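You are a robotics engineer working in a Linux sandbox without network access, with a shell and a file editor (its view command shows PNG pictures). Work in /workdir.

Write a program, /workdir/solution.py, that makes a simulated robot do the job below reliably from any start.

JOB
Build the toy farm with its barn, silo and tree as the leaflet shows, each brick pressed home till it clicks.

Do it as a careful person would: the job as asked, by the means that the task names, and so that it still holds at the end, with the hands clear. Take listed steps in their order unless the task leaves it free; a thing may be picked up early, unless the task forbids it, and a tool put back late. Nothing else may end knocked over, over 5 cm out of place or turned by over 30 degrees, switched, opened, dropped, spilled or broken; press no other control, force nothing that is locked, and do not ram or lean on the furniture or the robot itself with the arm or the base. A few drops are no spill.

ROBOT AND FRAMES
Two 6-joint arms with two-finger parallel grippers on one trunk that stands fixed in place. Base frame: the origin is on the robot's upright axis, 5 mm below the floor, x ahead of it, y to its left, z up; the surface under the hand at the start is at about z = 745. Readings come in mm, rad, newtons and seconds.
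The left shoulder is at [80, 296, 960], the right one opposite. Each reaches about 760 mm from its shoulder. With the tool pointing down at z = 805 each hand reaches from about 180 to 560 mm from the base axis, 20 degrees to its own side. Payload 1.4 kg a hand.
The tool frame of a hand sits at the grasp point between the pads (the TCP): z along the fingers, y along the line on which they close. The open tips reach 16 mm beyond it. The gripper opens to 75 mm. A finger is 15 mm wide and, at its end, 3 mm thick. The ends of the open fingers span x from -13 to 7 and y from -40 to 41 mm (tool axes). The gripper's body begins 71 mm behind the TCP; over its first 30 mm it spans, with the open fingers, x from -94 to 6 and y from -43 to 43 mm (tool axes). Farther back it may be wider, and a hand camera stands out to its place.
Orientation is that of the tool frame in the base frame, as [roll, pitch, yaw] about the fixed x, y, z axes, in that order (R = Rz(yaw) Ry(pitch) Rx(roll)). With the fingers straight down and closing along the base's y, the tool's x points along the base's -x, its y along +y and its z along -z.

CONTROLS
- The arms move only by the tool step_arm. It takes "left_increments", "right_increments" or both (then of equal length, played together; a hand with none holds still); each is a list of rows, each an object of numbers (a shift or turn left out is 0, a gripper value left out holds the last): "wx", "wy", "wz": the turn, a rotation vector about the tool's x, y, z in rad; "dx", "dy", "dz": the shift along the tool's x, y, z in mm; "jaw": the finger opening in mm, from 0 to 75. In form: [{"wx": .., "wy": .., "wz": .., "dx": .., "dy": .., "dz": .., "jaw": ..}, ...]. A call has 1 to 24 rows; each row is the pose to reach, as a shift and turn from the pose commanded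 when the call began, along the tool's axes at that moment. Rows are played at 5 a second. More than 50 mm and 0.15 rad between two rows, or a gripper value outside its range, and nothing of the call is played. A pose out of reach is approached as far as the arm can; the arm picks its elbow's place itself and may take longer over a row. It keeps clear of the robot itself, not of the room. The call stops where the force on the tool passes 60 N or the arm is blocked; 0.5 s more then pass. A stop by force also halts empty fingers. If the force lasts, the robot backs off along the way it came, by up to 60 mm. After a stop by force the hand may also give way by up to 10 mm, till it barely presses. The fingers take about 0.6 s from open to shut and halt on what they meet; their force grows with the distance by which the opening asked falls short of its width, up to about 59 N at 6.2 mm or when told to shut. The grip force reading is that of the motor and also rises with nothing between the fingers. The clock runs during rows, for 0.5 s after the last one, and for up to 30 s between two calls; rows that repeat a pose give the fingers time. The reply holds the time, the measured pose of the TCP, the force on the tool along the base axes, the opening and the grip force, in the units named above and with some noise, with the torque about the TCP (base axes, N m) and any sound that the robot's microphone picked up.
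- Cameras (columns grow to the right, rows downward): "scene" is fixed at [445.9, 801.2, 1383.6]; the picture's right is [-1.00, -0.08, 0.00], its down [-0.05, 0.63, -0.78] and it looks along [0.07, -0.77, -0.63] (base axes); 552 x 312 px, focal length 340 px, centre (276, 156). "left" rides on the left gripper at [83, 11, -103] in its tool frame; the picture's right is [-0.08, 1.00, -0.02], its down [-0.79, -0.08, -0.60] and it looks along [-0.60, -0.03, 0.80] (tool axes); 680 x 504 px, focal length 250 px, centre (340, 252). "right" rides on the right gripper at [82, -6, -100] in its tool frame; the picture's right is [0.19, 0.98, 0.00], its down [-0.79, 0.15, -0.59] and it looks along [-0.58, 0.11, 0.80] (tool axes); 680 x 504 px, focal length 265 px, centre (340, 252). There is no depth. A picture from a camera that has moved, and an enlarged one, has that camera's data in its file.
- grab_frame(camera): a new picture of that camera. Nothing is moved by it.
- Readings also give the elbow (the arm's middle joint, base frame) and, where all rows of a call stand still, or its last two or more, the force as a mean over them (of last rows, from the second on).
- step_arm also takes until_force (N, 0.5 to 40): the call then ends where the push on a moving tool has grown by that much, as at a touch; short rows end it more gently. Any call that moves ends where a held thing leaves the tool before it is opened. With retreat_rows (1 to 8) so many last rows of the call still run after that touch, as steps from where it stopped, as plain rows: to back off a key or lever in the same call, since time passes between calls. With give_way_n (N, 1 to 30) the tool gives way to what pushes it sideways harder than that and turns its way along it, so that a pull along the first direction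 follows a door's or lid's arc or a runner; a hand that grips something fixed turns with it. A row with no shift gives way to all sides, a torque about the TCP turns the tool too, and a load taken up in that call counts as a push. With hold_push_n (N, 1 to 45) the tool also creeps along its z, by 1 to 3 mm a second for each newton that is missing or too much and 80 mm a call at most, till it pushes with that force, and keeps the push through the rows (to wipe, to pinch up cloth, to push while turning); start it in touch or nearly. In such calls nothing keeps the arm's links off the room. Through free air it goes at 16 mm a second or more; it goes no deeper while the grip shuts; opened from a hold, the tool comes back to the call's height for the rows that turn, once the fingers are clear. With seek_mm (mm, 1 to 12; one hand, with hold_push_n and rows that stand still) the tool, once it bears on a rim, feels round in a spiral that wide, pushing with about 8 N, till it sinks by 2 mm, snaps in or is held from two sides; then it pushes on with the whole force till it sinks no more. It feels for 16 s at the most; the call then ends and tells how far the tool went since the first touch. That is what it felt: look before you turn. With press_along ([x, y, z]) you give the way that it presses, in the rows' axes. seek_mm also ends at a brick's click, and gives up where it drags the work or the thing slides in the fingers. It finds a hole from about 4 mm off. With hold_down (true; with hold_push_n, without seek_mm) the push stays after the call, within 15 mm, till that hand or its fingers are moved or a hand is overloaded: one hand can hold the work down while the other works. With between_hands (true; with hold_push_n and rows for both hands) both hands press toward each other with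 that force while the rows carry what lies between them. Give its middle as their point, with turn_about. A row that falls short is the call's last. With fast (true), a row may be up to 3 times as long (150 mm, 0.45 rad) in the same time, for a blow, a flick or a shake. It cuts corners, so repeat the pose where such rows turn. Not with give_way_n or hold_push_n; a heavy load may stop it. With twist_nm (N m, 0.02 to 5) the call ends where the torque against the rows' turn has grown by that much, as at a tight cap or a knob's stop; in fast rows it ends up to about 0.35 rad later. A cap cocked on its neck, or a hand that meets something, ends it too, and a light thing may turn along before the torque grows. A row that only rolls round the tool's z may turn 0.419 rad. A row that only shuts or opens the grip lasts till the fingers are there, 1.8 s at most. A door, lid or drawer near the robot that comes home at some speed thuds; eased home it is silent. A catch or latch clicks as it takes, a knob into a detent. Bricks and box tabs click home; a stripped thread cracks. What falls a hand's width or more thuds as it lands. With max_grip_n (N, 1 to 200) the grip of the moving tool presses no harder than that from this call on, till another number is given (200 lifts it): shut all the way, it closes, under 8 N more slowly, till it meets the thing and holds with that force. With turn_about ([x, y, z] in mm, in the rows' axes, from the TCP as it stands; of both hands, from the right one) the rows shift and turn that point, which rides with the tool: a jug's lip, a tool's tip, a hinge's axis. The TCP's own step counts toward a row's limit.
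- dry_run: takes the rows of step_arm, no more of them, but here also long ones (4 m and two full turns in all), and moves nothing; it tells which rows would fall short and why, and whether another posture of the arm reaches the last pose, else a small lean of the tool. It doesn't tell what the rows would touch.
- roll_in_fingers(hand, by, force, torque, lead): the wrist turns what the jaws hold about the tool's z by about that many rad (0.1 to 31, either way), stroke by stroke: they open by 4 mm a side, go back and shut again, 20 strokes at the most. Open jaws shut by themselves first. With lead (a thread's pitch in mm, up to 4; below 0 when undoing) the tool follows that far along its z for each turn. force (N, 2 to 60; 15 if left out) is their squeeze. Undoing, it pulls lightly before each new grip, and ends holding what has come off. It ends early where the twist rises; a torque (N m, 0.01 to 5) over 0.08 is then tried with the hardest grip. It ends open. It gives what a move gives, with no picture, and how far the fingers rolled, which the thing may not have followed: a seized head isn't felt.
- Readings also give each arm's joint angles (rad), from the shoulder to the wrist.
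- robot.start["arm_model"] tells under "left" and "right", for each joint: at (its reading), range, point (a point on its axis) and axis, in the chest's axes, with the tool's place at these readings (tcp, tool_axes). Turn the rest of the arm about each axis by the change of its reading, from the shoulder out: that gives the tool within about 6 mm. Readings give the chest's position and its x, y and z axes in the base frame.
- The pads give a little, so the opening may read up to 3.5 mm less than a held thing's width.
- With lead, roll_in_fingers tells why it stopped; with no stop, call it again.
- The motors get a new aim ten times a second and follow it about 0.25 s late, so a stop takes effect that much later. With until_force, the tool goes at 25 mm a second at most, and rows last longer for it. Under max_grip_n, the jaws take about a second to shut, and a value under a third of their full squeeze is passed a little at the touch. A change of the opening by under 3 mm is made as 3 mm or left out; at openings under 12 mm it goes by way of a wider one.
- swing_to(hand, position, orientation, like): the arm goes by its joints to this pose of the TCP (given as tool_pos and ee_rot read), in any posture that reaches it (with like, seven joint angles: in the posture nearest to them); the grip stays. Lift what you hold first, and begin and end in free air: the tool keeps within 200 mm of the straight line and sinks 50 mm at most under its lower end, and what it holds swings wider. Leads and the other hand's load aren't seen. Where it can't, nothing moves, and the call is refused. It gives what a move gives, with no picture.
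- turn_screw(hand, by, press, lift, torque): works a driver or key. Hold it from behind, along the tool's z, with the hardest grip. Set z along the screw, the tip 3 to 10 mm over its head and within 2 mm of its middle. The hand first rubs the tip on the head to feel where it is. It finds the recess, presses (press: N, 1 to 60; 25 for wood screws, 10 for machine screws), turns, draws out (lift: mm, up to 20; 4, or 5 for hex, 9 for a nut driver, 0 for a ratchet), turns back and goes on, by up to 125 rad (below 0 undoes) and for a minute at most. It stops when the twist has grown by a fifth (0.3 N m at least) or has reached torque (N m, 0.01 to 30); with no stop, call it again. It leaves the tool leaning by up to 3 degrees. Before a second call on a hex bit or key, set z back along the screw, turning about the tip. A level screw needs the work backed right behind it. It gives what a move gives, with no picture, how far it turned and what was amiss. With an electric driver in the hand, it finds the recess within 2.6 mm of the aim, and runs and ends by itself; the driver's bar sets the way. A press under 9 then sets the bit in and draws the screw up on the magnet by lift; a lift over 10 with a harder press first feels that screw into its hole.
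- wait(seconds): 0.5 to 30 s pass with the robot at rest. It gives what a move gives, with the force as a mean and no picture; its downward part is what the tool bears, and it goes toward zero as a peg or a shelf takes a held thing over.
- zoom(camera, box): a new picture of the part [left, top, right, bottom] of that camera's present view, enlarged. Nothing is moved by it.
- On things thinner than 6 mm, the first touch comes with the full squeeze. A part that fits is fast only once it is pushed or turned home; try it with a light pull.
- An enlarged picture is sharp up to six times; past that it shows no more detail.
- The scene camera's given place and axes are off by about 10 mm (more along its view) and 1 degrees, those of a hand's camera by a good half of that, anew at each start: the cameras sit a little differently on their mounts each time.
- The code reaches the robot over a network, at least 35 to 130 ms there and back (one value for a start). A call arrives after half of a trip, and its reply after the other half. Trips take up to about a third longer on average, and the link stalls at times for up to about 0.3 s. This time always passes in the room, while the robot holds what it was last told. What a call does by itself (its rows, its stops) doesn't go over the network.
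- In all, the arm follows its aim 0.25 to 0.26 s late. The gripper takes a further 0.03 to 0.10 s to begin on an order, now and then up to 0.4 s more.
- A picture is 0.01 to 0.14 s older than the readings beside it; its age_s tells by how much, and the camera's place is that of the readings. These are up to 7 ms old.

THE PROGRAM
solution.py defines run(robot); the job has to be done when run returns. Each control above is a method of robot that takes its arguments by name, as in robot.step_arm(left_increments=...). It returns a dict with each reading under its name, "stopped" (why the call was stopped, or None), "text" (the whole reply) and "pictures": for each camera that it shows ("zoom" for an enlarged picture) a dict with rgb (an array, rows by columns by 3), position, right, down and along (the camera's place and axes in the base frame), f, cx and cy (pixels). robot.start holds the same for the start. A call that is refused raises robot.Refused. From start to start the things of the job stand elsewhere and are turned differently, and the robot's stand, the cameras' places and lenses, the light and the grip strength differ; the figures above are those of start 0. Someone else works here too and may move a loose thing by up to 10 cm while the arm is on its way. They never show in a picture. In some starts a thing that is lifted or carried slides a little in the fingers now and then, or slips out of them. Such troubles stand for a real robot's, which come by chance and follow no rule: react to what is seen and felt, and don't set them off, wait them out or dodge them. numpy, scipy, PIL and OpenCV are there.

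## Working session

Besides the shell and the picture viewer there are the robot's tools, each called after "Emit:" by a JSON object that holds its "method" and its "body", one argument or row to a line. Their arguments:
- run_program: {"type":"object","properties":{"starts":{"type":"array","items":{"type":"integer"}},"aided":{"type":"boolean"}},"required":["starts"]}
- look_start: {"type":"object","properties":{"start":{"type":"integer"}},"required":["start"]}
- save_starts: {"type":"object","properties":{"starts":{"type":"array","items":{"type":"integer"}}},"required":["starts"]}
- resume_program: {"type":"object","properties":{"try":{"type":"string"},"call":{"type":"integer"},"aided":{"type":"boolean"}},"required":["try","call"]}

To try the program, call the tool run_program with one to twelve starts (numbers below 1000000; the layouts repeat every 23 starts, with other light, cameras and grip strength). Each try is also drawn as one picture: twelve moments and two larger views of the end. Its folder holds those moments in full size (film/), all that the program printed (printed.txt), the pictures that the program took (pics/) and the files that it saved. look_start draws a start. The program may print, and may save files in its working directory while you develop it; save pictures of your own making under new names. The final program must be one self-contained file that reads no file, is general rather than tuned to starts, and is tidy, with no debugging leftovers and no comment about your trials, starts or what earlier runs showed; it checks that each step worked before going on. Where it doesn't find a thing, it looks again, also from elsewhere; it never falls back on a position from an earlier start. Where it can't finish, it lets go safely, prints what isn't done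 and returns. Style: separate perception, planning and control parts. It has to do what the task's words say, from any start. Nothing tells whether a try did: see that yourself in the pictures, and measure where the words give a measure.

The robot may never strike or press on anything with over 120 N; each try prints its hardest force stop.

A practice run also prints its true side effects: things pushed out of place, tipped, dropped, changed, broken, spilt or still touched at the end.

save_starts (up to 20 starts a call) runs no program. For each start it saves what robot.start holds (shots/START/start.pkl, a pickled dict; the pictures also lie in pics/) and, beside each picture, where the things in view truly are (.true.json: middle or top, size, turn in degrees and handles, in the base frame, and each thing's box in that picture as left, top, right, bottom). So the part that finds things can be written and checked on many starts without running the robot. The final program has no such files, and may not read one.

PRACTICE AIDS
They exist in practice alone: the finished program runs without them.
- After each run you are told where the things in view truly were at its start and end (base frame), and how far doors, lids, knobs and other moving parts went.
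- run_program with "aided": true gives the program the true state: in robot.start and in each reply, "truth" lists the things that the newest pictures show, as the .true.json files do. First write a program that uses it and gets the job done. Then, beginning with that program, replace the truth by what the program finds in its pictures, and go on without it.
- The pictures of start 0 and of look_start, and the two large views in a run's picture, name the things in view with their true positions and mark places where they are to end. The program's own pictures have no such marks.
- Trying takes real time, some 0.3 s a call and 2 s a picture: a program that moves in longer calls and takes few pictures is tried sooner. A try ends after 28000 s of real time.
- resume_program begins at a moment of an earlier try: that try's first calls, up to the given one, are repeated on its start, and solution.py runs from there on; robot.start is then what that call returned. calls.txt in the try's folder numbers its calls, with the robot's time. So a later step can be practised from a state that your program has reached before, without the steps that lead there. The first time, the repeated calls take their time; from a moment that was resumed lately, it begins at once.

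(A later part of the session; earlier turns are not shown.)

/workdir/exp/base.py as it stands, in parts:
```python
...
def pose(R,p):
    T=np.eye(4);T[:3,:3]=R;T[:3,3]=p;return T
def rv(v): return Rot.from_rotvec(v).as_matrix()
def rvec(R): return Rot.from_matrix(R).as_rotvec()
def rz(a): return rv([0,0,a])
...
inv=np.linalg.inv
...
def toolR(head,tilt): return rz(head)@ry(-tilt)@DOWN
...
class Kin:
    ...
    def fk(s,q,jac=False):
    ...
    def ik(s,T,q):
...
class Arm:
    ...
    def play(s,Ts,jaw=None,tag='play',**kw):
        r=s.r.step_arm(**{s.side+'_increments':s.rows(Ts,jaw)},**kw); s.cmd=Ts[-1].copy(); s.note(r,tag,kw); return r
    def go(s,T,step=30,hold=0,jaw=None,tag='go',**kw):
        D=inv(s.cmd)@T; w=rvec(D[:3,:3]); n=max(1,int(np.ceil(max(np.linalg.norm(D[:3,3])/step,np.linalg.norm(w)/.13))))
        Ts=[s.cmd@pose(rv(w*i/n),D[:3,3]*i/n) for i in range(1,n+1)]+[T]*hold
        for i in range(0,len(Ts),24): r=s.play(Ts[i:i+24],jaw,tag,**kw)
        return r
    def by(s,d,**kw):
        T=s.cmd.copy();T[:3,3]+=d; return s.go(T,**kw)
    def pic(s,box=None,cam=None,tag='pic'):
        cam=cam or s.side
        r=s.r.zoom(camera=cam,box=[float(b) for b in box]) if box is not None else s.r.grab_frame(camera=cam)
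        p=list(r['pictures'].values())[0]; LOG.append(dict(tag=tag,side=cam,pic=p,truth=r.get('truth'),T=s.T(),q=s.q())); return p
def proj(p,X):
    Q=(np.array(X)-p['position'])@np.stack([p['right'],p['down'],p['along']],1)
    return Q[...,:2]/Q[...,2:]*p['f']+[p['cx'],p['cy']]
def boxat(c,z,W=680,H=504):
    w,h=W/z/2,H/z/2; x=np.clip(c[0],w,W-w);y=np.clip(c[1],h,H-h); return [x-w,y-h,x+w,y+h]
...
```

Emit:
{"method": "run_program", "body": {
  "starts": [18],
  "aided": true
}}

```text
start 18: the program ran to its end; ended at 60 s after 105 calls; force stops 0; side effects: none; picture: runs/005_start18/film.png
truly, at the start (base frame, mm): beige base plate middle [412.0, 127.0, 738.0], turned 17.0 degrees; red two-by-three brick middle [242.0, 414.0, 744.0], turned -64.0 degrees; red two-by-three brick middle [506.0, -79.0, 744.0], turned 108.0 degrees; yellow two-by-two brick middle [565.0, -35.0, 744.0], turned 11.0 degrees; red two-by-three brick middle [452.0, -210.0, 744.0], turned -90.0 degrees; red two-by-three brick middle [327.0, 508.0, 744.0], turned 89.0 degrees; white three-by-six building plate middle [329.0, 326.0, 738.0], turned 24.0 degrees; red two-by-three brick middle [603.0, 171.0, 744.0], turned -136.0 degrees; grey two-by-three sloped brick middle [462.0, -139.0, 744.0], turned 106.0 degrees; grey two-by-three sloped brick middle [351.0, -84.0, 744.0], turned 37.0 degrees; grey two-by-three sloped brick middle [375.0, -166.0, 744.0], turned 158.0 degrees; grey two-by-three sloped brick middle [412.0, 548.0, 744.0], turned 17.0 degrees; white two-by-three building tile middle [447.0, 275.0, 736.0], turned -90.0 degrees; blue round brick middle [640.0, -7.0, 744.0], turned 23.0 degrees; white round brick middle [389.0, 267.0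, 744.0], turned 170.0 degrees; blue round brick middle [479.0, 475.0, 744.0], turned 74.0 degrees
truly, at the end (base frame, mm): beige base plate middle [412.0, 127.0, 738.0], turned 17.0 degrees; red two-by-three brick middle [242.0, 414.0, 744.0], turned -64.0 degrees; red two-by-three brick middle [506.0, -79.0, 744.0], turned 108.0 degrees; yellow two-by-two brick middle [565.0, -35.0, 744.0], turned 11.0 degrees; red two-by-three brick middle [452.0, -210.0, 744.0], turned -90.0 degrees; red two-by-three brick middle [327.0, 508.0, 744.0], turned 89.0 degrees; white three-by-six building plate middle [329.0, 326.0, 738.0], turned 24.0 degrees; red two-by-three brick middle [603.0, 171.0, 744.0], turned -136.0 degrees; grey two-by-three sloped brick middle [462.0, -139.0, 744.0], turned 106.0 degrees; grey two-by-three sloped brick middle [351.0, -84.0, 744.0], turned 37.0 degrees; grey two-by-three sloped brick middle [375.0, -166.0, 744.0], turned 158.0 degrees; grey two-by-three sloped brick middle [412.0, 548.0, 744.0], turned 17.0 degrees; white two-by-three building tile middle [447.0, 275.0, 736.0], turned -90.0 degrees; blue round brick middle [640.0, -7.0, 744.0], turned 23.0 degrees; white round brick middle [389.0, 267.0, 744.0], turned 170.0 degrees; blue round brick middle [479.0, 475.0, 744.0], turned 74.0 degrees
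.9 0.0  
ax1 l 41.1 pos [432.1 122.9 779.1] err [-2.5  0.5 -3.9] [0.4 0.7 0.1] F [-3.0, -0.2, -0.1] jaw 47.9 0.0  
ax1 l 42.0 pos [432.1 122.5 779.2] err [-1.9  1.5 -3.8] [ 0.4  0.6 -0. ] F [-0.5, 0.3, -0.3] jaw 47.9 0.2  
ax1 l 42.8 pos [431.8 122.1 779.4] err [-1.5  2.4 -3.6] [ 0.4  0.6 -0. ] F [-0.2, 0.8, -1.0] jaw 47.9 0.0  
ax1 l 43.7 pos [431.3 121.4 779.4] err [-1.4  3.1 -3.6] [ 0.4  0.6 -0.1] F [-0.7, 1.7, 0.5] jaw 47.9 0.0  
ax1 l 44.5 pos [431.1 119.9 779.4] err [-0.9  2.9 -3.6] [ 0.4  0.6 -0.1] F [0.9, -1.6, -0.8] jaw 47.9 0.1  
ax1 l 45.4 pos [430.3 118.9 779.3] err [-1.   3.2 -3.7] [ 0.4  0.6 -0.1] F [0.3, 0.2, -0.2] jaw 47.9 0.0  
ax1 l 46.2 pos [430.  117.5 779.2] err [-0.7  3.2 -3.8] [ 0.4  0.6 -0.1] F [0.2, -0.2, -1.1] jaw 47.9 0.1  
ax1 l 47.1 pos [430.3 118.3 779.2] err [-1.7  1.3 -3.8] [ 0.4  0.6 -0. ] F [-0.9, 0.6, -0.1] jaw 47.9 0.0  
ax2 l 47.9 pos [430.  118.3 779.4] err [-2.   1.3 -5.1] [ 0.4  0.6 -0. ] F [0.0, 0.2, -1.0] jaw 47.9 0.0  
ax2 l 48.8 pos [429.6 118.5 779.8] err [-2.4  1.5 -6.2] [ 0.4  0.7 -0.2] F [1.1, -0.7, -0.8] jaw 47.9 0.1  
ax2 l 49.6 pos [429.  119.2 779.5] err [-3.   2.2 -8. ] [ 0.5  0.8 -0. ] F [-4.3, 1.8, -0.2] jaw 47.9 0.1  
ax2 l 50.5 pos [428.4 119.3 780.3] err [-3.6  2.3 -8.7] [ 0.6  1.  -0. ] F [-1.0, -0.4, -1.1] jaw 47.9 0.0  
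ax2 l 51.4 pos [428.3 119.3 780.8] err [-3.7  2.3 -9.7] [ 0.6  1.  -0. ] F [-0.7, 0.1, -1.6] jaw 47.9 0.2  
ax2 l 52.2 pos [428.2 119.6 781.5] err [ -3.8   2.6 -10.5] [0.7 1.2 0. ] F [0.2, 0.5, -0.3] jaw 47.9 0.0  
ax2 l 53.1 pos [429.5 118.9 782.5] err [-2.5  1.9 -8. ] [ 0.6  1.  -0. ] F [-1.0, 0.5, -0.9] jaw 47.9 0.2  
ax2 l 53.9 pos [429.9 118.6 782.6] err [-2.1  1.6 -6.4] [ 0.6  0.9 -0. ] F [1.6, -0.3, 0.2] jaw 47.9 0.1  
ax2 l 54.8 pos [429.8 118.5 782.4] err [-2.2  1.5 -5.1] [ 0.6  0.9 -0.1] F [0.3, 0.3, -0.6] jaw 47.9 0.0  
ax2 l 55.6 pos [430.1 118.3 782. ] err [-1.9  1.3 -4. ] [ 0.5  0.8 -0.1] F [1.5, -1.0, -0.9] jaw 47.9 0.1  
ax2 l 56.5 pos [430.3 118.2 781.8] err [-1.7  1.2 -2.7] [ 0.5  0.7 -0.1] F [0.7, -0.1, -0.8] jaw 47.9 0.1  
ax2 l 57.3 pos [431.5 117.3 781.5] err [-0.5  0.3 -1.5] [ 0.3  0.5 -0.1] F [-0.9, 0.7, 0.3] jaw 47.9 0.0  
ax2 l 58.2 pos [432.4 117.1 781.1] err [ 0.4  0.1 -0.4] [ 0.2  0.2 -0.1] F [1.2, -0.8, 0.4] jaw 47.9 0.1  
ax2 l 59.1 pos [433.  116.8 781. ] err [ 1.  -0.2  1. ] [ 0.2  0.2 -0.1] F [0.2, 0.1, 0.4] jaw 47.9 0.2  
ax2 l 59.9 pos [432.7 116.7 781.3] err [ 0.7 -0.3 -1.7] [ 0.2  0.2 -0.1] F [1.4, -0.2, -0.7] jaw 47.9 0.0  
74.39429879188538
```

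```bash
cd /workdir && head -26 runs/005_start18/printed.txt; ls runs/005_start18/pics | head -20 | tr '\n' ' '; cat > dev/m.py <<'E'
import sys,cv2,numpy as np
# m.py out cols scale files...
out,cols,sc=sys.argv[1],int(sys.argv[2]),float(sys.argv[3])
ims=[]
for f in sys.argv[4:]:
    im=cv2.imread(f); im=cv2.resize(im,(int(680*sc),int(504*sc)),interpolation=cv2.INTER_AREA); cv2.putText(im,f.split('/')[-1][:-4],(3,14),0,.45,(0,255,255),1); ims.append(im)
while len(ims)%cols: ims.append(ims[0]*0)
cv2.imwrite(out,np.vstack([np.hstack(ims[i:i+cols]) for i in range(0,len(ims),cols)]))
E
python3 dev/m.py view/a.png 3 0.85 runs/005_start18/pics/00[234567]*.png
```

```text
go l 2.0 pos [400.8 131.3 901.2] err [0.8 1.3 1.2] [-0.5 -0.6 -0.2] F [-3.4, 2.0, -0.9] jaw 75.1 0.0  
go r 5.5 pos [396.6 -62.3 899.3] err [-3.4 -2.3 -0.7] [-0.1 -0.1 -0.3] F [-3.1, -0.7, -1.0] jaw 75.1 0.0  
go l 6.9 pos [400.6 131.  901.7] err [0.6 1.  1.7] [-0.4 -0.6 -0.3] F [-0.6, 0.7, 0.1] jaw 32.0 0.0  
go l 10.6 pos [400.6 131.6 895.9] err [ 0.6  1.6 -4.1] [0.5 0.7 0.8] F [3.6, -0.8, -0.5] jaw 32.0 0.0  
go r 13.9 pos [ 299.5 -298.   946. ] err [-0.5  2.  -4. ] [0.6 0.4 0.7] F [-2.1, 0.8, -1.2] jaw 75.1 0.0  
go l 16.2 pos [429.5 117.3 786.6] err [-2.5  0.3  3.6] [ 0.1  0.3 -0.5] F [-5.8, 3.6, 0.5] jaw 47.9 0.1  
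wait l 17.9 pos [430.  117.6 786.8] err [-2.   0.6  3.8] [ 0.2  0.2 -0.5] F [-3.2, 2.3, 0.8] jaw 47.9 0.0  
wait l 21.5 pos [430.  117.6 786.8] err [-2.   0.6  3.8] [ 0.2  0.2 -0.5] F [-3.8, 1.1, 0.1] jaw 47.9 0.0  
ax0 l 22.3 pos [432.  116.6 785.9] err [-1.3  0.3  2.9] [ 0.2  0.  -0.4] F [-2.9, 1.4, 0.0] jaw 47.9 0.1  
ax0 l 23.2 pos [433.4 115.9 786.6] err [-1.3  0.2  3.6] [ 0.  -0.1 -0.4] F [-6.0, 2.7, -0.2] jaw 47.9 0.1  
ax0 l 24.0 pos [435.6 114.7 785.9] err [-0.4 -0.3  2.9] [-0.  -0.3 -0.4] F [-3.2, 0.9, 0.3] jaw 47.9 0.0  
ax0 l 24.9 pos [437.5 113.9 785.7] err [ 0.1 -0.5  2.7] [-0.1 -0.4 -0.4] F [-3.4, 2.0, 0.2] jaw 47.9 0.0  
ax0 l 25.7 pos [438.9 112.9 786.1] err [ 0.2 -0.8  3.1] [-0.1 -0.4 -0.4] F [-4.2, 1.7, 0.1] jaw 47.9 0.0  
ax0 l 26.6 pos [440.3 112.6 786.3] err [ 0.2 -0.4  3.3] [-0.1 -0.4 -0.4] F [-4.0, 2.1, 0.2] jaw 47.9 0.0  
ax0 l 27.4 pos [440.8 112.4 786.3] err [ 2.1 -1.3  3.3] [-0.2 -0.6 -0.4] F [0.3, 1.1, 0.3] jaw 47.9 0.0  
ax0 l 28.3 pos [440.6 112.5 786.3] err [ 3.2 -1.9  3.3] [-0.1 -0.5 -0.4] F [1.3, -0.3, -0.6] jaw 47.9 0.0  
ax0 l 29.1 pos [437.1 114.  783.7] err [ 1.1 -1.   0.7] [ 0.1  0.1 -0.4] F [3.0, -1.1, -0.3] jaw 47.9 0.2  
ax0 l 30.0 pos [435.2 115.2 781.9] err [ 0.5 -0.5 -1.1] [ 0.3  0.3 -0.4] F [5.0, -2.4, -0.6] jaw 47.9 0.1  
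ax0 l 30.9 pos [432.4 116.  779.3] err [-0.9 -0.3 -3.7] [ 0.4  0.7 -0.4] F [3.6, -2.4, -0.3] jaw 47.9 0.1  
ax0 l 31.7 pos [430.2 117.3 777.6] err [-1.8  0.3 -5.4] [ 0.6  0.9 -0.4] F [3.9, -2.0, -1.2] jaw 47.9 0.0  
ax0 l 32.6 pos [428.8 117.8 777.3] err [-1.9  0.1 -5.7] [ 0.6  0.9 -0.4] F [2.7, -2.4, -0.7] jaw 47.9 0.2  
ax0 l 33.4 pos [427.3 118.9 777.5] err [-2.   0.6 -5.5] [ 0.6  0.9 -0.4] F [3.7, -2.1, -1.6] jaw 47.9 0.1  
ax0 l 34.3 pos [427.7 118.9 778.2] err [-4.3  1.9 -4.8] [ 0.6  0.9 -0.4] F [-2.3, 0.8, -0.8] jaw 47.9 0.1  
ax1 l 35.1 pos [428.2 119.1 778.1] err [-4.5  0.8 -4.9] [ 0.6  0.9 -0.3] F [-5.1, 1.8, -0.7] jaw 47.9 0.1  
ax1 l 36.0 pos [429.4 120.  778.5] err [-3.9  0.3 -4.5] [ 0.5  0.8 -0.2] F [-1.0, 0.6, 0.3] jaw 47.9 0.0  
ax1 l 36.9 pos [429.6 120.5 778.3] err [-4.4 -0.5 -4.7] [ 0.5  0.8 -0. ] F [-1.2, 0.2, -0.5] jaw 47.9 0.2  
000_left.json 000_left.png 000_right.json 000_right.png 000_scene.json 000_scene.png 004_right.json 004_right.png 005_zoom.json 005_zoom.png 007_zoom.json 007_zoom.png 008_left.json 008_left.png 011_zoom.json 011_zoom.png 015_left.json 015_left.png 019_zoom.json 019_zoom.png 
```

View /workdir/view/a.png

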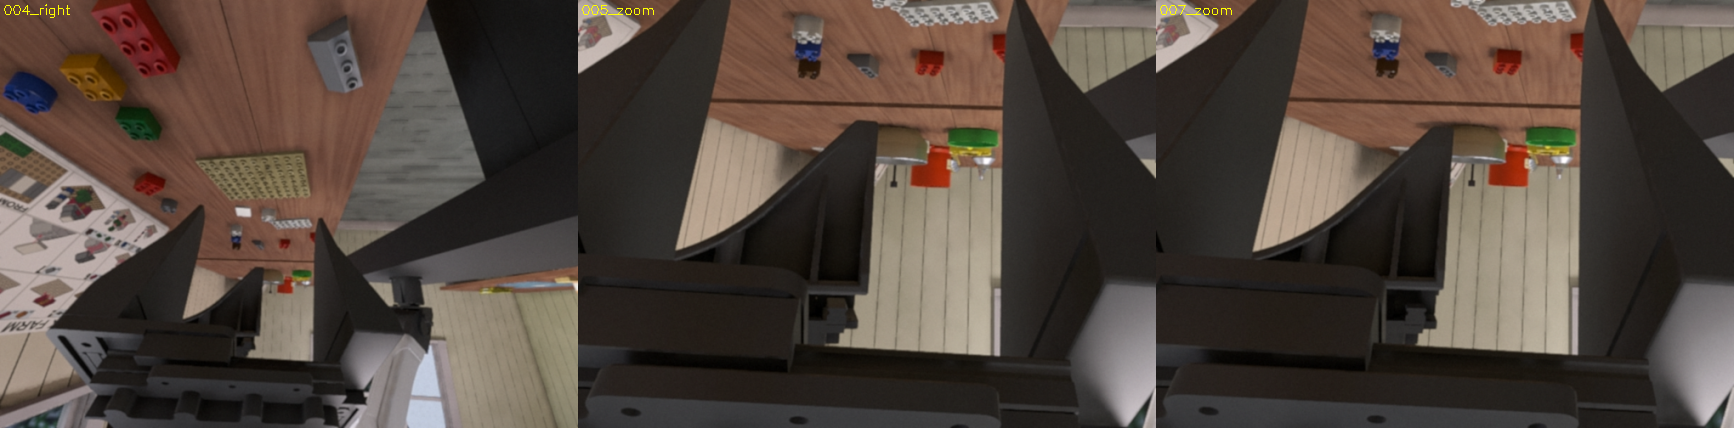

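```bash
cd /workdir && python3 dev/m.py view/a.png 2 1 runs/005_start18/pics/{008_left,011_zoom,015_left,019_zoom}.png; cat > dev/a1.py <<'E'
import sys; sys.path.insert(0,'exp')
from base import *
np.set_printoptions(suppress=True,linewidth=200,precision=1)
L=pickle.load(open('runs/005_start18/log.pkl','rb')); st=pickle.load(open('shots/18/start.pkl','rb'))
K={s:Kin(st,s) for s in('left','right')}
for e in L:
    if 'r' not in e: continue
    s=e['side'];r=e['r'];q=np.array(r[s+'_joint angles'])[J];k=K[s]
    F=k.fk(q); qc,_=k.ik(e['cmd'],q)
    print(e['tag'],'fk-read',F[:3,3]-r[s+'_tool_pos'],'qc',qc*1000,'q-qc',(q-qc)*1000)
E
python3 dev/a1.py
```

```text
go fk-read [ 0.6 -0.3  0.5] qc [ 416.5  605.  1352.6 1184.  1570.8  416.8] q-qc [ -4.5 -12.   10.4 -13.   -3.8  -8.8]
go fk-read [-0.2 -0.4  0.2] qc [  456.5   366.   1773.6   647.7   955.7 -1001. ] q-qc [ -0.5 -17.   25.4 -10.7   4.3   3. ]
go fk-read [ 0.6 -0.4  0.5] qc [ 416.5  605.  1352.6 1184.  1570.8  416.8] q-qc [ -2.5 -12.    8.4 -11.   -1.8  -8.8]
go fk-read [ 0.4 -0.5  0.1] qc [  561.5   530.8  1469.2  1141.6  1570.8 -1009. ] q-qc [ -4.5  19.2 -12.2   6.4   0.2   9. ]
go fk-read [-0.3 -0.3  0.1] qc [   0.4   52.9 1890.6 1198.  1570.8    0.2] q-qc [  1.6   6.1  10.4  -9.  -10.8 -10.2]
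go fk-read [-0.2 -0.5 -0.4] qc [ 456.9  901.1 1320.2  920.3 1570.8    0.4] q-qc [ 4.1 -7.1  0.8 13.7  0.2 -5.4]
wait fk-read [ 0.6 -0.1  0.1] qc [ 456.9  901.1 1320.2  920.3 1570.8    0.4] q-qc [ 2.1 -9.1  0.8 11.7  2.2 -7.4]
wait fk-read [ 0.6 -0.1  0.1] qc [ 456.9  901.1 1320.2  920.3 1570.8    0.4] q-qc [ 2.1 -9.1  0.8 11.7  2.2 -7.4]
ax0 fk-read [0.1 0.1 0.3] qc [ 456.9  907.  1308.9  925.7 1570.8    0.4] q-qc [ 2.1 -8.   2.1  8.3  2.2 -5.4]
ax0 fk-read [ 0.5 -0.1  0.1] qc [ 456.9  913.  1297.6  931.  1570.8    0.4] q-qc [  2.1 -12.    6.4   3.    2.2  -5.4]
ax0 fk-read [ 0.5 -0.   0.1] qc [ 456.9  919.  1286.1  936.5 1570.8    0.4] q-qc [  2.1 -11.    6.9  -2.5   2.2  -5.4]
ax0 fk-read [ 0.2 -0.   0.5] qc [ 456.9  925.1 1274.5  942.  1570.8    0.4] q-qc [  2.1 -10.1   4.5  -1.    2.2  -5.4]
ax0 fk-read [ 0.3  0.3 -0.2] qc [ 456.9  931.3 1262.8  947.5 1570.8    0.4] q-qc [ 2.1 -8.3  2.2  0.5  2.2 -5.4]
ax0 fk-read [-0.   0.  -0.3] qc [ 456.9  937.5 1251.   953.1 1570.8    0.4] q-qc [  2.1 -10.5   6.   -2.1   2.2  -5.4]
ax0 fk-read [-0.1 -0.  -0.4] qc [ 456.9  931.3 1262.8  947.5 1570.8    0.4] q-qc [ 2.1 -4.3 -5.8  1.5  2.2 -5.4]
ax0 fk-read [ 0.1 -0.1 -0.4] qc [ 456.9  925.1 1274.5  942.  1570.8    0.4] q-qc [  2.1   1.9 -17.5   7.    2.2  -5.4]
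ax0 fk-read [ 0.2  0.1 -0.1] qc [ 456.9  919.  1286.1  936.5 1570.8    0.4] q-qc [  2.1   8.  -17.1  11.5   2.2  -5.4]
ax0 fk-read [ 0.3 -0.2  0.4] qc [ 456.9  913.  1297.6  931.  1570.8    0.4] q-qc [  2.1  12.  -18.6  13.    2.2  -5.4]
ax0 fk-read [-0.1  0.5 -0.4] qc [ 456.9  907.  1308.9  925.7 1570.8    0.4] q-qc [  2.1  20.  -16.9  13.3   2.2  -3.4]
ax0 fk-read [ 0.4 -0.  -0. ] qc [ 456.9  901.1 1320.2  920.3 1570.8    0.4] q-qc [  2.1  23.9 -18.2  13.7   2.2  -3.4]
ax0 fk-read [ 0.1  0.5 -0.2] qc [ 456.9  895.2 1331.3  915.1 1570.8    0.4] q-qc [  2.1  24.8 -17.3  13.9   2.2  -5.4]
ax0 fk-read [ 0.5 -0.1 -0.2] qc [ 456.9  889.4 1342.3  909.9 1570.8    0.4] q-qc [  2.1  23.6 -16.3  12.1   2.2  -5.4]
ax0 fk-read [-0.2  0.  -0.5] qc [ 456.9  901.1 1320.2  920.3 1570.8    0.4] q-qc [ 2.1 11.9  4.8  4.7  2.2 -5.4]
ax1 fk-read [ 0.3  0.3 -0.1] qc [ 453.6  901.1 1320.1  920.4 1570.8   -2.9] q-qc [ 3.4 11.9  2.9  4.6  2.2 -2.1]
ax1 fk-read [ 0.2  0.2 -0.1] qc [ 450.4  901.1 1320.1  920.4 1570.8   -6.1] q-qc [ 3.6 11.9  0.9  4.6  2.2  1.1]
ax1 fk-read [ 0.4 -0.5 -0. ] qc [ 447.1  901.2 1320.   920.4 1570.8   -9.4] q-qc [ 6.9 11.8  1.   2.6  2.2  4.4]
ax1 fk-read [-0.1 -0.1 -0.3] qc [ 443.8  901.2 1319.9  920.5 1570.8  -12.7] q-qc [ 6.2 11.8  1.1  4.5  2.2  7.7]
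ax1 fk-read [ 0.1  0.  -0.3] qc [ 440.5  901.3 1319.7  920.6 1570.8  -16. ] q-qc [ 4.5 11.7 -1.7  4.4  2.2  7. ]
ax1 fk-read [ 0.   0.1 -0.4] qc [ 437.3  901.4 1319.5  920.6 1570.8  -19.2] q-qc [ 4.7 11.6 -1.5  4.4  2.2  7.2]
ax1 fk-read [-0.1 -0.1 -0.4] qc [ 440.5  901.3 1319.7  920.6 1570.8  -16. ] q-qc [ 2.5 11.7 -1.7  4.4  2.2  6. ]
ax1 fk-read [ 0.1  0.4 -0.2] qc [ 443.8  901.2 1319.9  920.5 1570.8  -12.7] q-qc [ 1.2 11.8 -1.9  4.5  2.2  2.7]
ax1 fk-read [-0.2  0.  -0.3] qc [ 447.1  901.2 1320.   920.4 1570.8   -9.4] q-qc [-0.1 11.8 -2.   4.6  2.2 -0.6]
ax1 fk-read [-0.3 -0.4 -0.5] qc [ 450.4  901.1 1320.1  920.4 1570.8   -6.1] q-qc [-1.4 11.9 -2.1  4.6  2.2 -2.9]
ax1 fk-read [ 0.  -0.  -0.5] qc [ 453.6  901.1 1320.1  920.4 1570.8   -2.9] q-qc [-3.6 11.9 -2.1  4.6  2.2 -6.1]
ax1 fk-read [-0.5 -0.1 -0.5] qc [ 456.9  901.1 1320.2  920.3 1570.8    0.4] q-qc [-2.9 11.9 -2.2  4.7  2.2 -7.4]
ax1 fk-read [-0.2  0.  -0.4] qc [ 460.2  901.1 1320.1  920.4 1570.8    3.7] q-qc [-4.2 11.9 -2.1  4.6  2.2 -6.7]
ax1 fk-read [-0.5  0.2 -0.3] qc [ 463.5  901.1 1320.1  920.4 1570.8    6.9] q-qc [-4.5 11.9 -2.1  4.6  2.2 -6.9]
ax1 fk-read [-0.4  0.2 -0.3] qc [ 456.9  901.1 1320.2  920.3 1570.8    0.4] q-qc [ 0.1 11.9 -2.2  4.7  2.2 -2.4]
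ax2 fk-read [ 0.6 -0.1 -0.1] qc [ 456.9  898.5 1318.5  924.5 1570.8    0.4] q-qc [ 0.1 14.5 -2.5  0.5  2.2 -2.4]
ax2 fk-read [-0.2  0.3  0.1] qc [ 456.9  896.  1316.8  928.8 1570.8    0.4] q-qc [ 0.1 15.   1.2  0.2  2.2 -2.4]
ax2 fk-read [ 0.7 -0.1  0. ] qc [ 456.9  893.5 1315.1  933.  1570.8    0.4] q-qc [-0.9 19.5  0.9 -3.   2.2 -2.4]
ax2 fk-read [0.7 0.1 0.2] qc [ 456.9  891.  1313.4  937.2 1570.8    0.4] q-qc [-0.9 20.   2.6 -3.2  2.2 -2.4]
ax2 fk-read [ 0.6 -0.3  0.2] qc [ 456.9  888.5 1311.6  941.5 1570.8    0.4] q-qc [ 0.1 22.5  2.4 -4.5  2.2 -2.4]
ax2 fk-read [ 0.2 -0.4  0.1] qc [ 456.9  886.1 1309.7  945.8 1570.8    0.4] q-qc [ 0.1 24.9  2.3 -3.8  2.2 -2.4]
ax2 fk-read [ 0.3 -0.4  0.3] qc [ 456.9  888.5 1311.6  941.5 1570.8    0.4] q-qc [ 0.1 22.5 -5.6  2.5  2.2 -2.4]
ax2 fk-read [ 0.4 -0.3  0.1] qc [ 456.9  891.  1313.4  937.2 1570.8    0.4] q-qc [ 0.1 20.  -7.4  4.8  2.2 -2.4]
ax2 fk-read [ 0.2 -0.  -0.5] qc [ 456.9  893.5 1315.1  933.  1570.8    0.4] q-qc [ 0.1 19.5 -9.1  9.   2.2 -2.4]
ax2 fk-read [ 0.1  0.1 -0.1] qc [ 456.9  896.  1316.8  928.8 1570.8    0.4] q-qc [  0.1  17.  -10.8  12.2   2.2  -2.4]
ax2 fk-read [ 0.3 -0.   0. ] qc [ 456.9  898.5 1318.5  924.5 1570.8    0.4] q-qc [  0.1  14.5 -12.5  14.5   2.2  -2.4]
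ax2 fk-read [ 0.3  0.3 -0.2] qc [ 456.9  901.1 1320.2  920.3 1570.8    0.4] q-qc [  0.1  11.9 -13.2  11.7   2.2  -2.4]
ax2 fk-read [0.  0.2 0. ] qc [ 456.9  903.7 1321.8  916.2 1570.8    0.4] q-qc [  0.1   9.3 -14.8  12.8   2.2  -2.4]
ax2 fk-read [ 0.3  0.  -0. ] qc [ 456.9  906.3 1323.3  912.  1570.8    0.4] q-qc [  0.1   6.7 -16.3  13.    2.2  -2.4]
ax2 fk-read [ 0.2  0.3 -0.2] qc [ 456.9  901.1 1320.2  920.3 1570.8    0.4] q-qc [  0.1  11.9 -13.2   6.7   2.2  -2.4]
```

View /workdir/view/a.png

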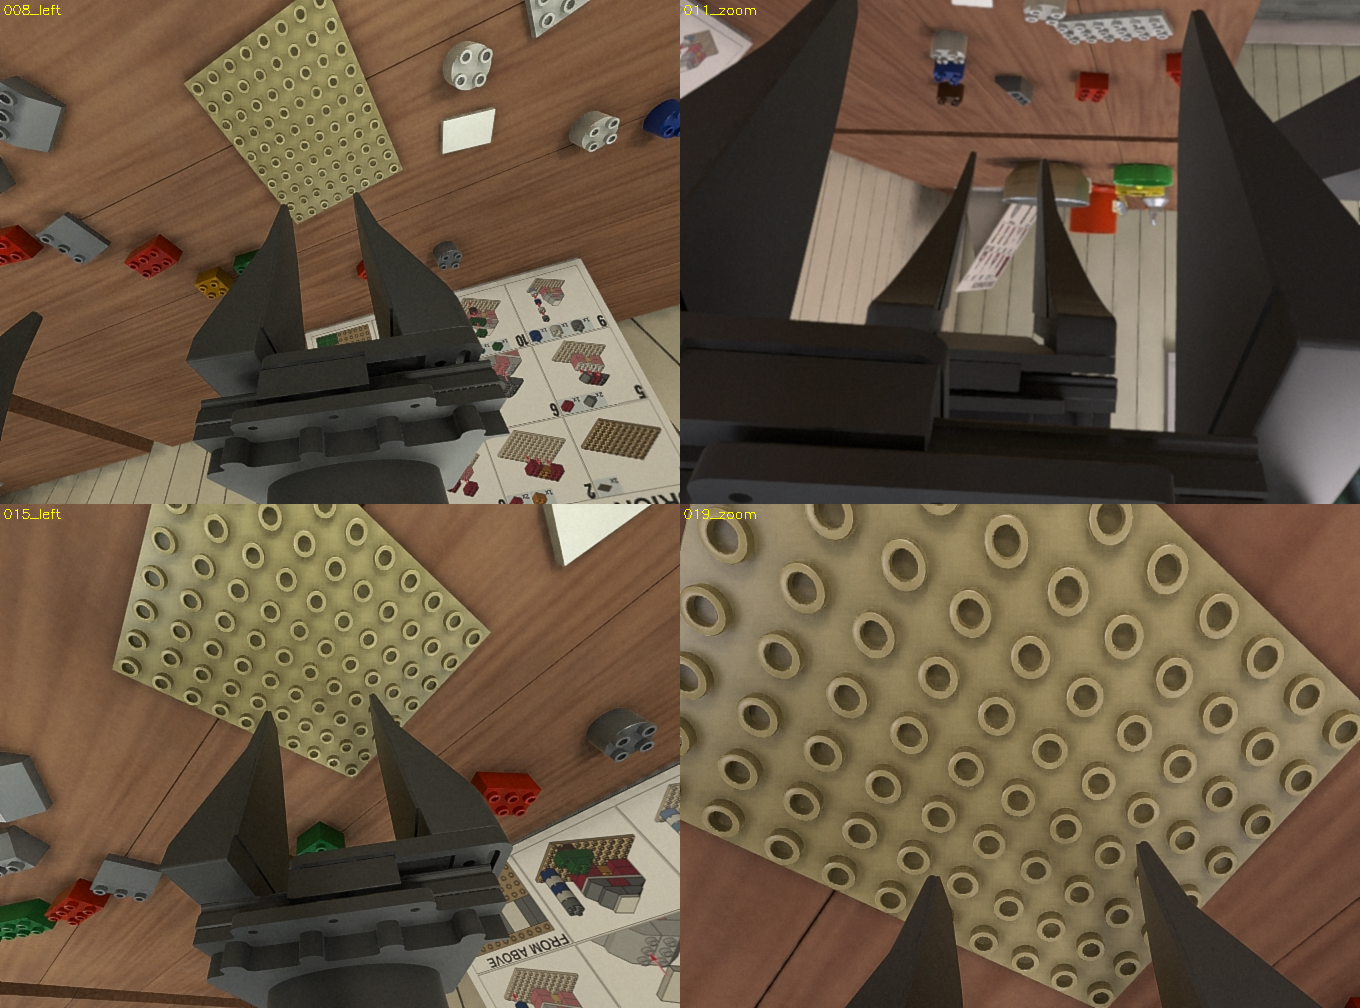

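```bash
cd /workdir
python3 - <<'E'
import sys; sys.path.insert(0,'exp')
from base import *
L=pickle.load(open('runs/005_start18/log.pkl','rb'))
P=[e for e in L if 'pic' in e]
p=P[6]['pic']
im=p['rgb'][60:260,160:430,::-1]
cv2.imwrite('view/a.png',cv2.resize(im,None,fx=4,fy=4,interpolation=cv2.INTER_CUBIC))
print(P[5]['truth'][:2], proj(P[5]['pic'],[412,127,743]), proj(P[5]['pic'],P[5]['T'][:3,3]))
for e in P[3:8]:
    p=e['pic'];C=pose(np.stack([p['right'],p['down'],p['along']],1),p['position']); print((inv(e['T'])@C).round(3)[:3].ravel(),p['f'],p['cx'],p['cy'])
E
```

```text
[{'name': 'beige base plate', 'centre': [412.0, 127.0, 738.0], 'size': [160.0, 128.0, 11.0], 'yaw': 17.0, 'tilt': 0, 'foot_top_z': [732.0, 743.0]}, {'name': 'red two-by-three brick', 'centre': [242.0, 414.0, 744.0], 'size': [48.0, 32.0, 23.0], 'yaw': -64.0, 'tilt': 0, 'foot_top_z': [732.0, 756.0]}] [311.19242147 146.78786679] [319.07918541 227.89253142]
[-1.29000e-01 -7.34000e-01 -6.67000e-01  7.83180e+01  9.88000e-01
 -1.53000e-01 -2.30000e-02  1.05580e+01 -8.50000e-02 -6.62000e-01
  7.45000e-01 -1.05172e+02] 290.3 340.0 252.0
[ 1.31000e-01 -8.34000e-01 -5.36000e-01  8.25040e+01  9.91000e-01
  1.03000e-01  8.30000e-02 -1.67500e+00 -1.40000e-02 -5.42000e-01
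  8.40000e-01 -1.01503e+02] 661.2 424.7 -0.8
[-1.29000e-01 -7.34000e-01 -6.67000e-01  7.79620e+01  9.88000e-01
 -1.54000e-01 -2.30000e-02  1.06100e+01 -8.60000e-02 -6.61000e-01
  7.45000e-01 -1.05418e+02] 290.3 340.0 252.0
[-1.29000e-01 -7.34000e-01 -6.67000e-01  7.82730e+01  9.88000e-01
 -1.52000e-01 -2.40000e-02  1.05710e+01 -8.40000e-02 -6.62000e-01
  7.45000e-01 -1.05193e+02] 580.6 397.6 462.4
[-1.30000e-01 -7.32000e-01 -6.69000e-01  7.81260e+01  9.88000e-01
 -1.52000e-01 -2.50000e-02  1.08880e+01 -8.30000e-02 -6.64000e-01
  7.43000e-01 -1.05316e+02] 580.6 397.6 462.4
```

View /workdir/view/a.png

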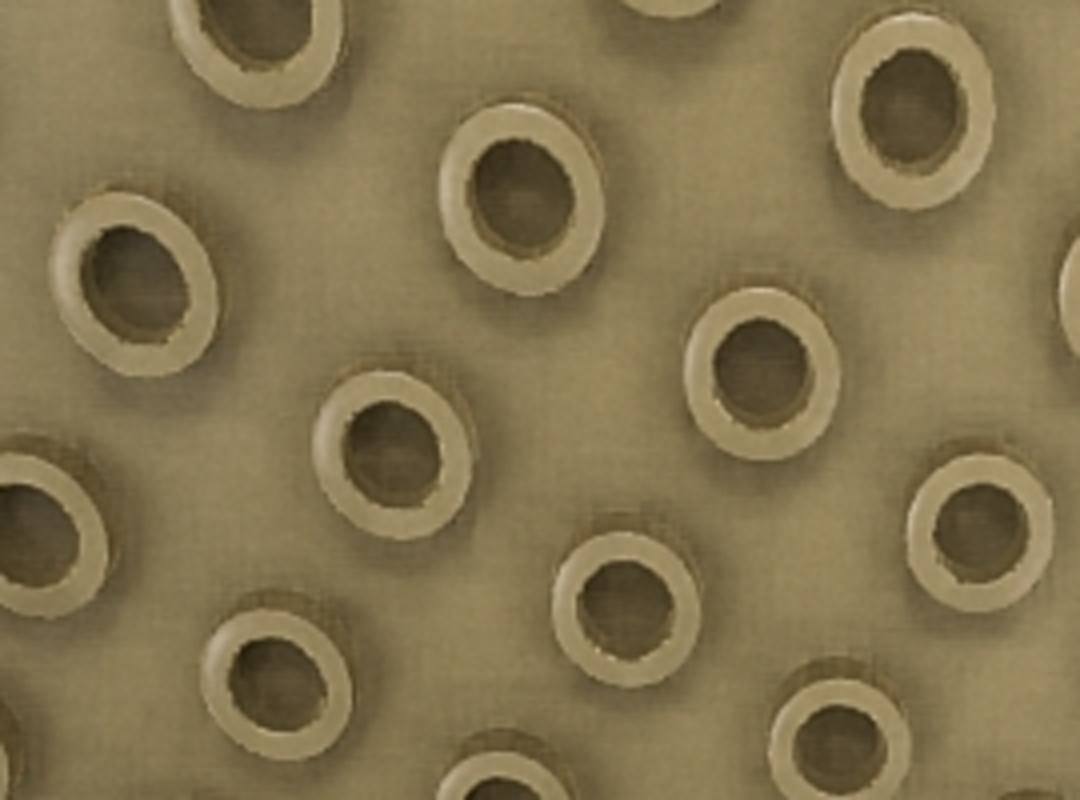

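```bash
cd /workdir && cat > dev/grid.py <<'E'
import sys; sys.path.insert(0,'/workdir/exp')
from base import *
from scipy import ndimage as ndi
np.set_printoptions(suppress=True,linewidth=200,precision=2)
def camT(p): return pose(Rot.from_matrix(np.stack([p['right'],p['down'],p['along']],1)).as_matrix(),p['position'])
def Kof(p): return np.array([[p['f'],0,p['cx']-.5],[0,p['f'],p['cy']-.5],[0,0,1]])
def studs(p,C,half=150,res=.4):
    # C: plane frame -> camera ; returns plane xy + pixel
    K=Kof(p); n=int(2*half/res)
    H=K@C[:3,[0,1,3]]@np.array([[res,0,-half],[0,res,-half],[0,0,1]])
    g=np.log(p['rgb'].astype('f').max(2)+15)
    w=cv2.warpPerspective(g,H,(n,n),flags=cv2.INTER_CUBIC|cv2.WARP_INVERSE_MAP,borderMode=cv2.BORDER_REPLICATE)
    w=cv2.GaussianBlur(w,(0,0),.7)
    gy,gx=np.gradient(w); m=np.hypot(gx,gy)+.015; gx/=m;gy/=m
    y,x=np.mgrid[-16:17,-16:17]*res; r=np.hypot(x,y)+1e-6
    k=np.exp(-(r-2.9)**2/.25)/2.9-np.exp(-(r-4.6)**2/.25)/4.6; k/=np.abs(k).sum()
    s=cv2.filter2D(gx,-1,k*x/r)+cv2.filter2D(gy,-1,k*y/r)
    ys,xs=np.nonzero((s==cv2.dilate(s,np.ones((15,15))))&(s>.42))
    ok=(ys>1)&(xs>1)&(ys<n-2)&(xs<n-2);ys=ys[ok];xs=xs[ok]
    dx=.5*(s[ys,xs-1]-s[ys,xs+1])/(s[ys,xs-1]+s[ys,xs+1]-2*s[ys,xs]);dy=.5*(s[ys-1,xs]-s[ys+1,xs])/(s[ys-1,xs]+s[ys+1,xs]-2*s[ys,xs])
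    uv=np.c_[xs+dx,ys+dy,np.ones(len(xs))]; px=uv@H.T; px=px[:,:2]/px[:,2:]
    ok=(px>15).all(1)&(px<[665,489]).all(1)
    return (uv[:,:2]*res-half)[ok],px[ok],s[ys,xs][ok]
G=np.array([[(i-4.5)*16,(j-3.5)*16] for i in range(10) for j in range(8)])
def pnp(p,X,px,C):
    X=np.c_[X,np.zeros(len(X))]
    ok,r,t=cv2.solvePnP(X,px,Kof(p),None,rvec(C[:3,:3]).copy(),C[:3,3].copy(),True)
    e=cv2.projectPoints(X,r,t,Kof(p),None)[0][:,0]-px
    return pose(rv(r.ravel()),t.ravel()),e
def track(p,C):
    for _ in range(2):
        xy,px,s=studs(p,C,100,.3); d=np.linalg.norm(xy[:,None]-G,axis=2); ok=d.min(1)<(7 if _==0 else 1)
        C,e=pnp(p,G[d.argmin(1)][ok],px[ok],C)
    return C,e,G[d.argmin(1)][ok],px[ok]
def find(p,C):
    xy,px,s=studs(p,C)
    if len(xy)<40: return None
    d=np.linalg.norm(xy[:,None]-xy,axis=2); i0=((d<50).sum(1)).argmax()
    idx={i0:(0,0)};todo=[i0]
    while todo:
        i=todo.pop()
        for st in((1,0),(-1,0),(0,1),(0,-1)):
            dd=np.linalg.norm(xy-xy[i]-np.array(st)*16,axis=1);j=dd.argmin()
            if dd[j]<4.5 and j not in idx: idx[j]=(idx[i][0]+st[0],idx[i][1]+st[1]);todo.append(j)
    I=np.array(list(idx.values()));I-=I.min(0)
    if tuple(I.max(0))!=(9,7): return None
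    C,e=pnp(p,(I-[4.5,3.5])*16,px[list(idx)],C)
    return track(p,C)
if __name__=='__main__':
    L=pickle.load(open('runs/005_start18/log.pkl','rb'))
    P=[e for e in L if 'pic' in e]
    W=pose(rz(np.radians(17)),[412,127,743])
    C=None
    for n,e in enumerate(P):
        if e['side']!='left':continue
        p=e['pic']
        r=find(p,inv(camT(p))@W) if n<6 else track(p,C)
        if r is None: print(n,None);continue
        C,err=r[:2]; Ct=W@inv(C); Tt=Ct@inv(camT(p))@e['T']
        print(n,len(err),'rms %.2f'%err.std(),'cam',Ct[:3,3]-p['position'],np.degrees(rvec(Ct[:3,:3]@camT(p)[:3,:3].T)),'tcp',Tt[:3,3]-e['T'][:3,3],e['q'].round(3)*1000)
E
python3 dev/grid.py
```

```text
3 78 rms 0.06 cam [3.4  4.45 3.11] [ 1.36  1.14 -3.38] tcp [0.54 2.34 1.25] [ 414.  593. 1361. 1173. 1569.  408.]
5 68 rms 0.08 cam [6.   2.8  4.21] [ 1.49  1.29 -3.74] tcp [0.65 1.55 1.65] [ 461.  894. 1321.  934. 1571.   -5.]
6 61 rms 0.14 cam [6.03 2.43 4.25] [ 1.52  1.35 -3.72] tcp [0.59 1.24 1.59] [ 459.  892. 1321.  932. 1573.   -7.]
7 59 rms 0.12 cam [5.9  2.42 4.12] [ 1.52  1.33 -3.69] tcp [0.52 1.24 1.49] [ 459.  899. 1311.  934. 1573.   -5.]
8 59 rms 0.14 cam [6.21 3.16 4.04] [ 1.55  1.24 -3.63] tcp [1.1  2.05 1.48] [ 459.  901. 1304.  934. 1573.   -5.]
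9 59 rms 0.13 cam [6.25 2.64 3.91] [ 1.53  1.24 -3.67] tcp [1.06 1.41 1.33] [ 459.  908. 1293.  934. 1573.   -5.]
10 59 rms 0.15 cam [6.16 2.47 3.92] [ 1.51  1.16 -3.66] tcp [1.11 1.2  1.44] [ 459.  915. 1279.  941. 1573.   -5.]
11 58 rms 0.16 cam [6.37 2.52 3.93] [ 1.52  1.21 -3.67] tcp [1.22 1.27 1.38] [ 459.  923. 1265.  948. 1573.   -5.]
12 57 rms 0.13 cam [6.05 2.41 3.96] [ 1.52  1.22 -3.68] tcp [0.87 1.14 1.4 ] [ 459.  927. 1257.  951. 1573.   -5.]
13 57 rms 0.13 cam [5.87 2.5  4.06] [ 1.57  1.33 -3.68] tcp [0.5  1.32 1.34] [ 459.  927. 1257.  949. 1573.   -5.]
14 57 rms 0.14 cam [5.85 2.5  3.98] [ 1.56  1.33 -3.68] tcp [0.47 1.29 1.27] [ 459.  927. 1257.  949. 1573.   -5.]
15 59 rms 0.14 cam [6.02 2.64 3.96] [ 1.58  1.36 -3.69] tcp [0.59 1.55 1.23] [ 459.  927. 1269.  948. 1573.   -5.]
16 58 rms 0.13 cam [5.97 2.56 3.78] [ 1.51  1.37 -3.7 ] tcp [0.53 1.38 1.11] [ 459.  925. 1279.  944. 1573.   -5.]
17 59 rms 0.15 cam [5.89 2.76 3.72] [ 1.56  1.4  -3.68] tcp [0.4  1.76 1.01] [ 459.  927. 1292.  939. 1573.   -3.]
18 60 rms 0.17 cam [6.17 2.62 3.73] [ 1.55  1.49 -3.71] tcp [0.5  1.59 0.96] [ 459.  925. 1302.  934. 1573.   -3.]
19 60 rms 0.19 cam [6.13 2.97 3.64] [ 1.5   1.44 -3.69] tcp [0.58 1.88 0.96] [ 459.  920. 1314.  929. 1573.   -5.]
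20 61 rms 0.20 cam [6.19 2.66 3.45] [ 1.5   1.44 -3.7 ] tcp [0.63 1.57 0.77] [ 459.  913. 1326.  922. 1573.   -5.]
21 60 rms 0.18 cam [6.34 2.51 3.62] [ 1.47  1.34 -3.68] tcp [1.01 1.37 1.07] [ 459.  913. 1325.  925. 1573.   -5.]
22 61 rms 0.18 cam [5.97 2.16 3.33] [ 1.51  1.38 -3.71] tcp [0.51 1.07 0.71] [ 457.  913. 1323.  925. 1573.   -5.]
23 61 rms 0.14 cam [6.21 2.24 3.75] [ 1.49  1.35 -3.69] tcp [0.83 1.09 1.16] [ 454.  913. 1321.  925. 1573.   -5.]
24 60 rms 0.14 cam [6.31 2.48 3.93] [ 1.48  1.35 -3.66] tcp [0.95 1.35 1.35] [ 454.  913. 1321.  923. 1573.   -5.]
25 60 rms 0.14 cam [5.84 1.98 3.62] [ 1.45  1.3  -3.67] tcp [0.58 0.77 1.12] [ 450.  913. 1321.  925. 1573.   -5.]
26 60 rms 0.15 cam [5.93 2.15 3.36] [ 1.47  1.35 -3.65] tcp [0.61 0.99 0.78] [ 445.  913. 1318.  925. 1573.   -9.]
27 59 rms 0.15 cam [6.01 2.11 3.67] [ 1.44  1.32 -3.64] tcp [0.76 0.88 1.16] [ 442.  913. 1318.  925. 1573.  -12.]
28 59 rms 0.14 cam [6.1  2.32 3.67] [ 1.44  1.32 -3.63] tcp [0.85 1.09 1.15] [ 443.  913. 1318.  925. 1573.  -10.]
29 59 rms 0.15 cam [6.5  3.13 3.67] [ 1.43  1.31 -3.54] tcp [1.31 2.01 1.16] [ 445.  913. 1318.  925. 1573.  -10.]
30 60 rms 0.15 cam [6.57 3.83 3.65] [ 1.45  1.31 -3.46] tcp [1.46 2.82 1.12] [ 447.  913. 1318.  925. 1573.  -10.]
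31 60 rms 0.15 cam [6.79 4.22 3.66] [ 1.46  1.32 -3.41] tcp [1.7  3.27 1.12] [ 449.  913. 1318.  925. 1573.   -9.]
32 60 rms 0.16 cam [6.98 4.06 3.49] [ 1.47  1.32 -3.41] tcp [1.88 3.16 0.93] [ 450.  913. 1318.  925. 1573.   -9.]
33 60 rms 0.15 cam [6.81 4.32 3.84] [ 1.49  1.36 -3.43] tcp [1.64 3.4  1.23] [ 454.  913. 1318.  925. 1573.   -7.]
34 59 rms 0.14 cam [7.   4.08 3.45] [ 1.5   1.31 -3.42] tcp [1.91 3.19 0.88] [ 456.  913. 1318.  925. 1573.   -3.]
35 60 rms 0.14 cam [7.02 4.19 3.55] [ 1.51  1.33 -3.39] tcp [1.92 3.35 0.94] [ 459.  913. 1318.  925. 1573.    0.]
36 60 rms 0.14 cam [6.21 3.4  3.54] [ 1.51  1.33 -3.5 ] tcp [1.02 2.46 0.96] [ 457.  913. 1318.  925. 1573.   -2.]
37 60 rms 0.15 cam [6.31 3.41 3.34] [ 1.48  1.28 -3.49] tcp [1.22 2.43 0.83] [ 457.  913. 1316.  925. 1573.   -2.]
38 60 rms 0.15 cam [6.48 3.26 3.26] [ 1.47  1.29 -3.5 ] tcp [1.36 2.28 0.74] [ 457.  911. 1318.  929. 1573.   -2.]
39 61 rms 0.16 cam [6.63 3.17 3.35] [ 1.43  1.24 -3.54] tcp [1.6  2.08 0.93] [ 456.  913. 1316.  930. 1573.   -2.]
40 61 rms 0.16 cam [6.63 3.49 3.25] [ 1.44  1.3  -3.52] tcp [1.52 2.45 0.77] [ 456.  911. 1316.  934. 1573.   -2.]
41 61 rms 0.15 cam [6.72 3.39 3.15] [ 1.46  1.31 -3.51] tcp [1.59 2.43 0.65] [ 457.  911. 1314.  937. 1573.   -2.]
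42 61 rms 0.17 cam [6.79 3.16 3.16] [ 1.43  1.29 -3.5 ] tcp [1.69 2.15 0.69] [ 457.  911. 1312.  942. 1573.   -2.]
43 62 rms 0.16 cam [6.88 3.23 3.75] [ 1.44  1.34 -3.53] tcp [1.67 2.18 1.22] [ 457.  911. 1306.  944. 1573.   -2.]
44 62 rms 0.15 cam [6.77 3.33 3.65] [ 1.46  1.37 -3.51] tcp [1.5  2.31 1.06] [ 457.  911. 1306.  942. 1573.   -2.]
45 62 rms 0.15 cam [6.65 3.33 3.74] [ 1.48  1.4  -3.52] tcp [1.32 2.36 1.11] [ 457.  913. 1306.  942. 1573.   -2.]
46 60 rms 0.14 cam [6.57 3.61 3.78] [ 1.51  1.43 -3.49] tcp [1.21 2.74 1.09] [ 457.  913. 1306.  941. 1573.   -2.]
47 60 rms 0.14 cam [6.52 3.52 3.85] [ 1.53  1.4  -3.48] tcp [1.22 2.67 1.17] [ 457.  913. 1306.  939. 1573.   -2.]
48 60 rms 0.15 cam [6.43 3.93 3.99] [ 1.53  1.36 -3.45] tcp [1.23 3.05 1.34] [ 457.  913. 1307.  932. 1573.   -2.]
49 60 rms 0.15 cam [6.23 3.73 3.8 ] [ 1.55  1.35 -3.44] tcp [1.05 2.88 1.14] [ 457.  913. 1307.  929. 1573.   -2.]
50 58 rms 0.15 cam [6.36 3.71 3.95] [ 1.55  1.36 -3.48] tcp [1.13 2.8  1.26] [ 457.  913. 1307.  925. 1573.   -2.]
51 58 rms 0.15 cam [6.57 3.8  3.55] [ 1.53  1.3  -3.45] tcp [1.46 2.88 0.94] [ 457.  913. 1307.  927. 1573.   -2.]
```

```bash
cd /workdir && cat > exp/e2.py <<'E'
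def main(robot):
    L=Arm(robot,'left');R=Arm(robot,'right')
    R0=toolR(-.457,0); E=R0.T@rv(np.radians([1.5,1.3,-3.6]))@R0
    def TP(h,t,p): return pose(toolR(h,np.radians(t))@E.T,np.array(p)-[1,2,1])
    def settle(T,n=2):
        for i in range(n):
            L.go(T@inv(L.T())@L.cmd,tag='fix')
    zt=732.5
    def hand(z=2.5):
        p=robot.start['pictures']['left']; L.pic(boxat(proj(p,robot.start['left_tool_pos'])+[0,-30],z))
    h=np.radians(-1)
    L.go(TP(h,0,[327,508,zt+70]),jaw=70); hand()
    T=TP(h,0,[327,508,zt+23]); L.go(T,step=15); settle(T); hand()
    L.go(L.cmd,jaw=0); hand()
    L.by([0,0,70]); hand(); hand(5)
    h=np.radians(17); P=np.array([412,127,0])+rz(h)@[-64,24,0]
    L.go(TP(h,0,P+[0,0,zt+90])); 
    T=TP(h,0,P+[0,0,zt+23+6.4+10]);L.go(T,step=15); settle(T); hand()
    r=L.play([L.cmd]*6,hold_push_n=25,seek_mm=4); hand()
    print(r['text'])
    L.cmd=L.T(); L.play([L.cmd]*2,tag='still'); hand()
    L.go(L.cmd,jaw=60); hand()
    L.by([0,0,60]); hand()
    # drag
    P=np.array([412,127,0])+rz(h)@[32,0,0]
    L.go(TP(h,0,P+[0,0,zt+80]),jaw=61)
    T=TP(h,0,P+[0,0,zt+35]);L.go(T,step=15); settle(T); hand()
    r=L.play([L.cmd]*6,hold_push_n=4); hand(); L.cmd=L.T()
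    L.by([40,-80,0],step=8,hold_push_n=4); hand(); L.cmd=L.T()
    L.go(pose(rz(-.7)@L.cmd[:3,:3],L.cmd[:3,3]),hold_push_n=4); hand(); L.cmd=L.T()
    L.by([0,0,100]); L.pic()
E
cat exp/base.py exp/e2.py > solution.py
```

```text
(no output)
```

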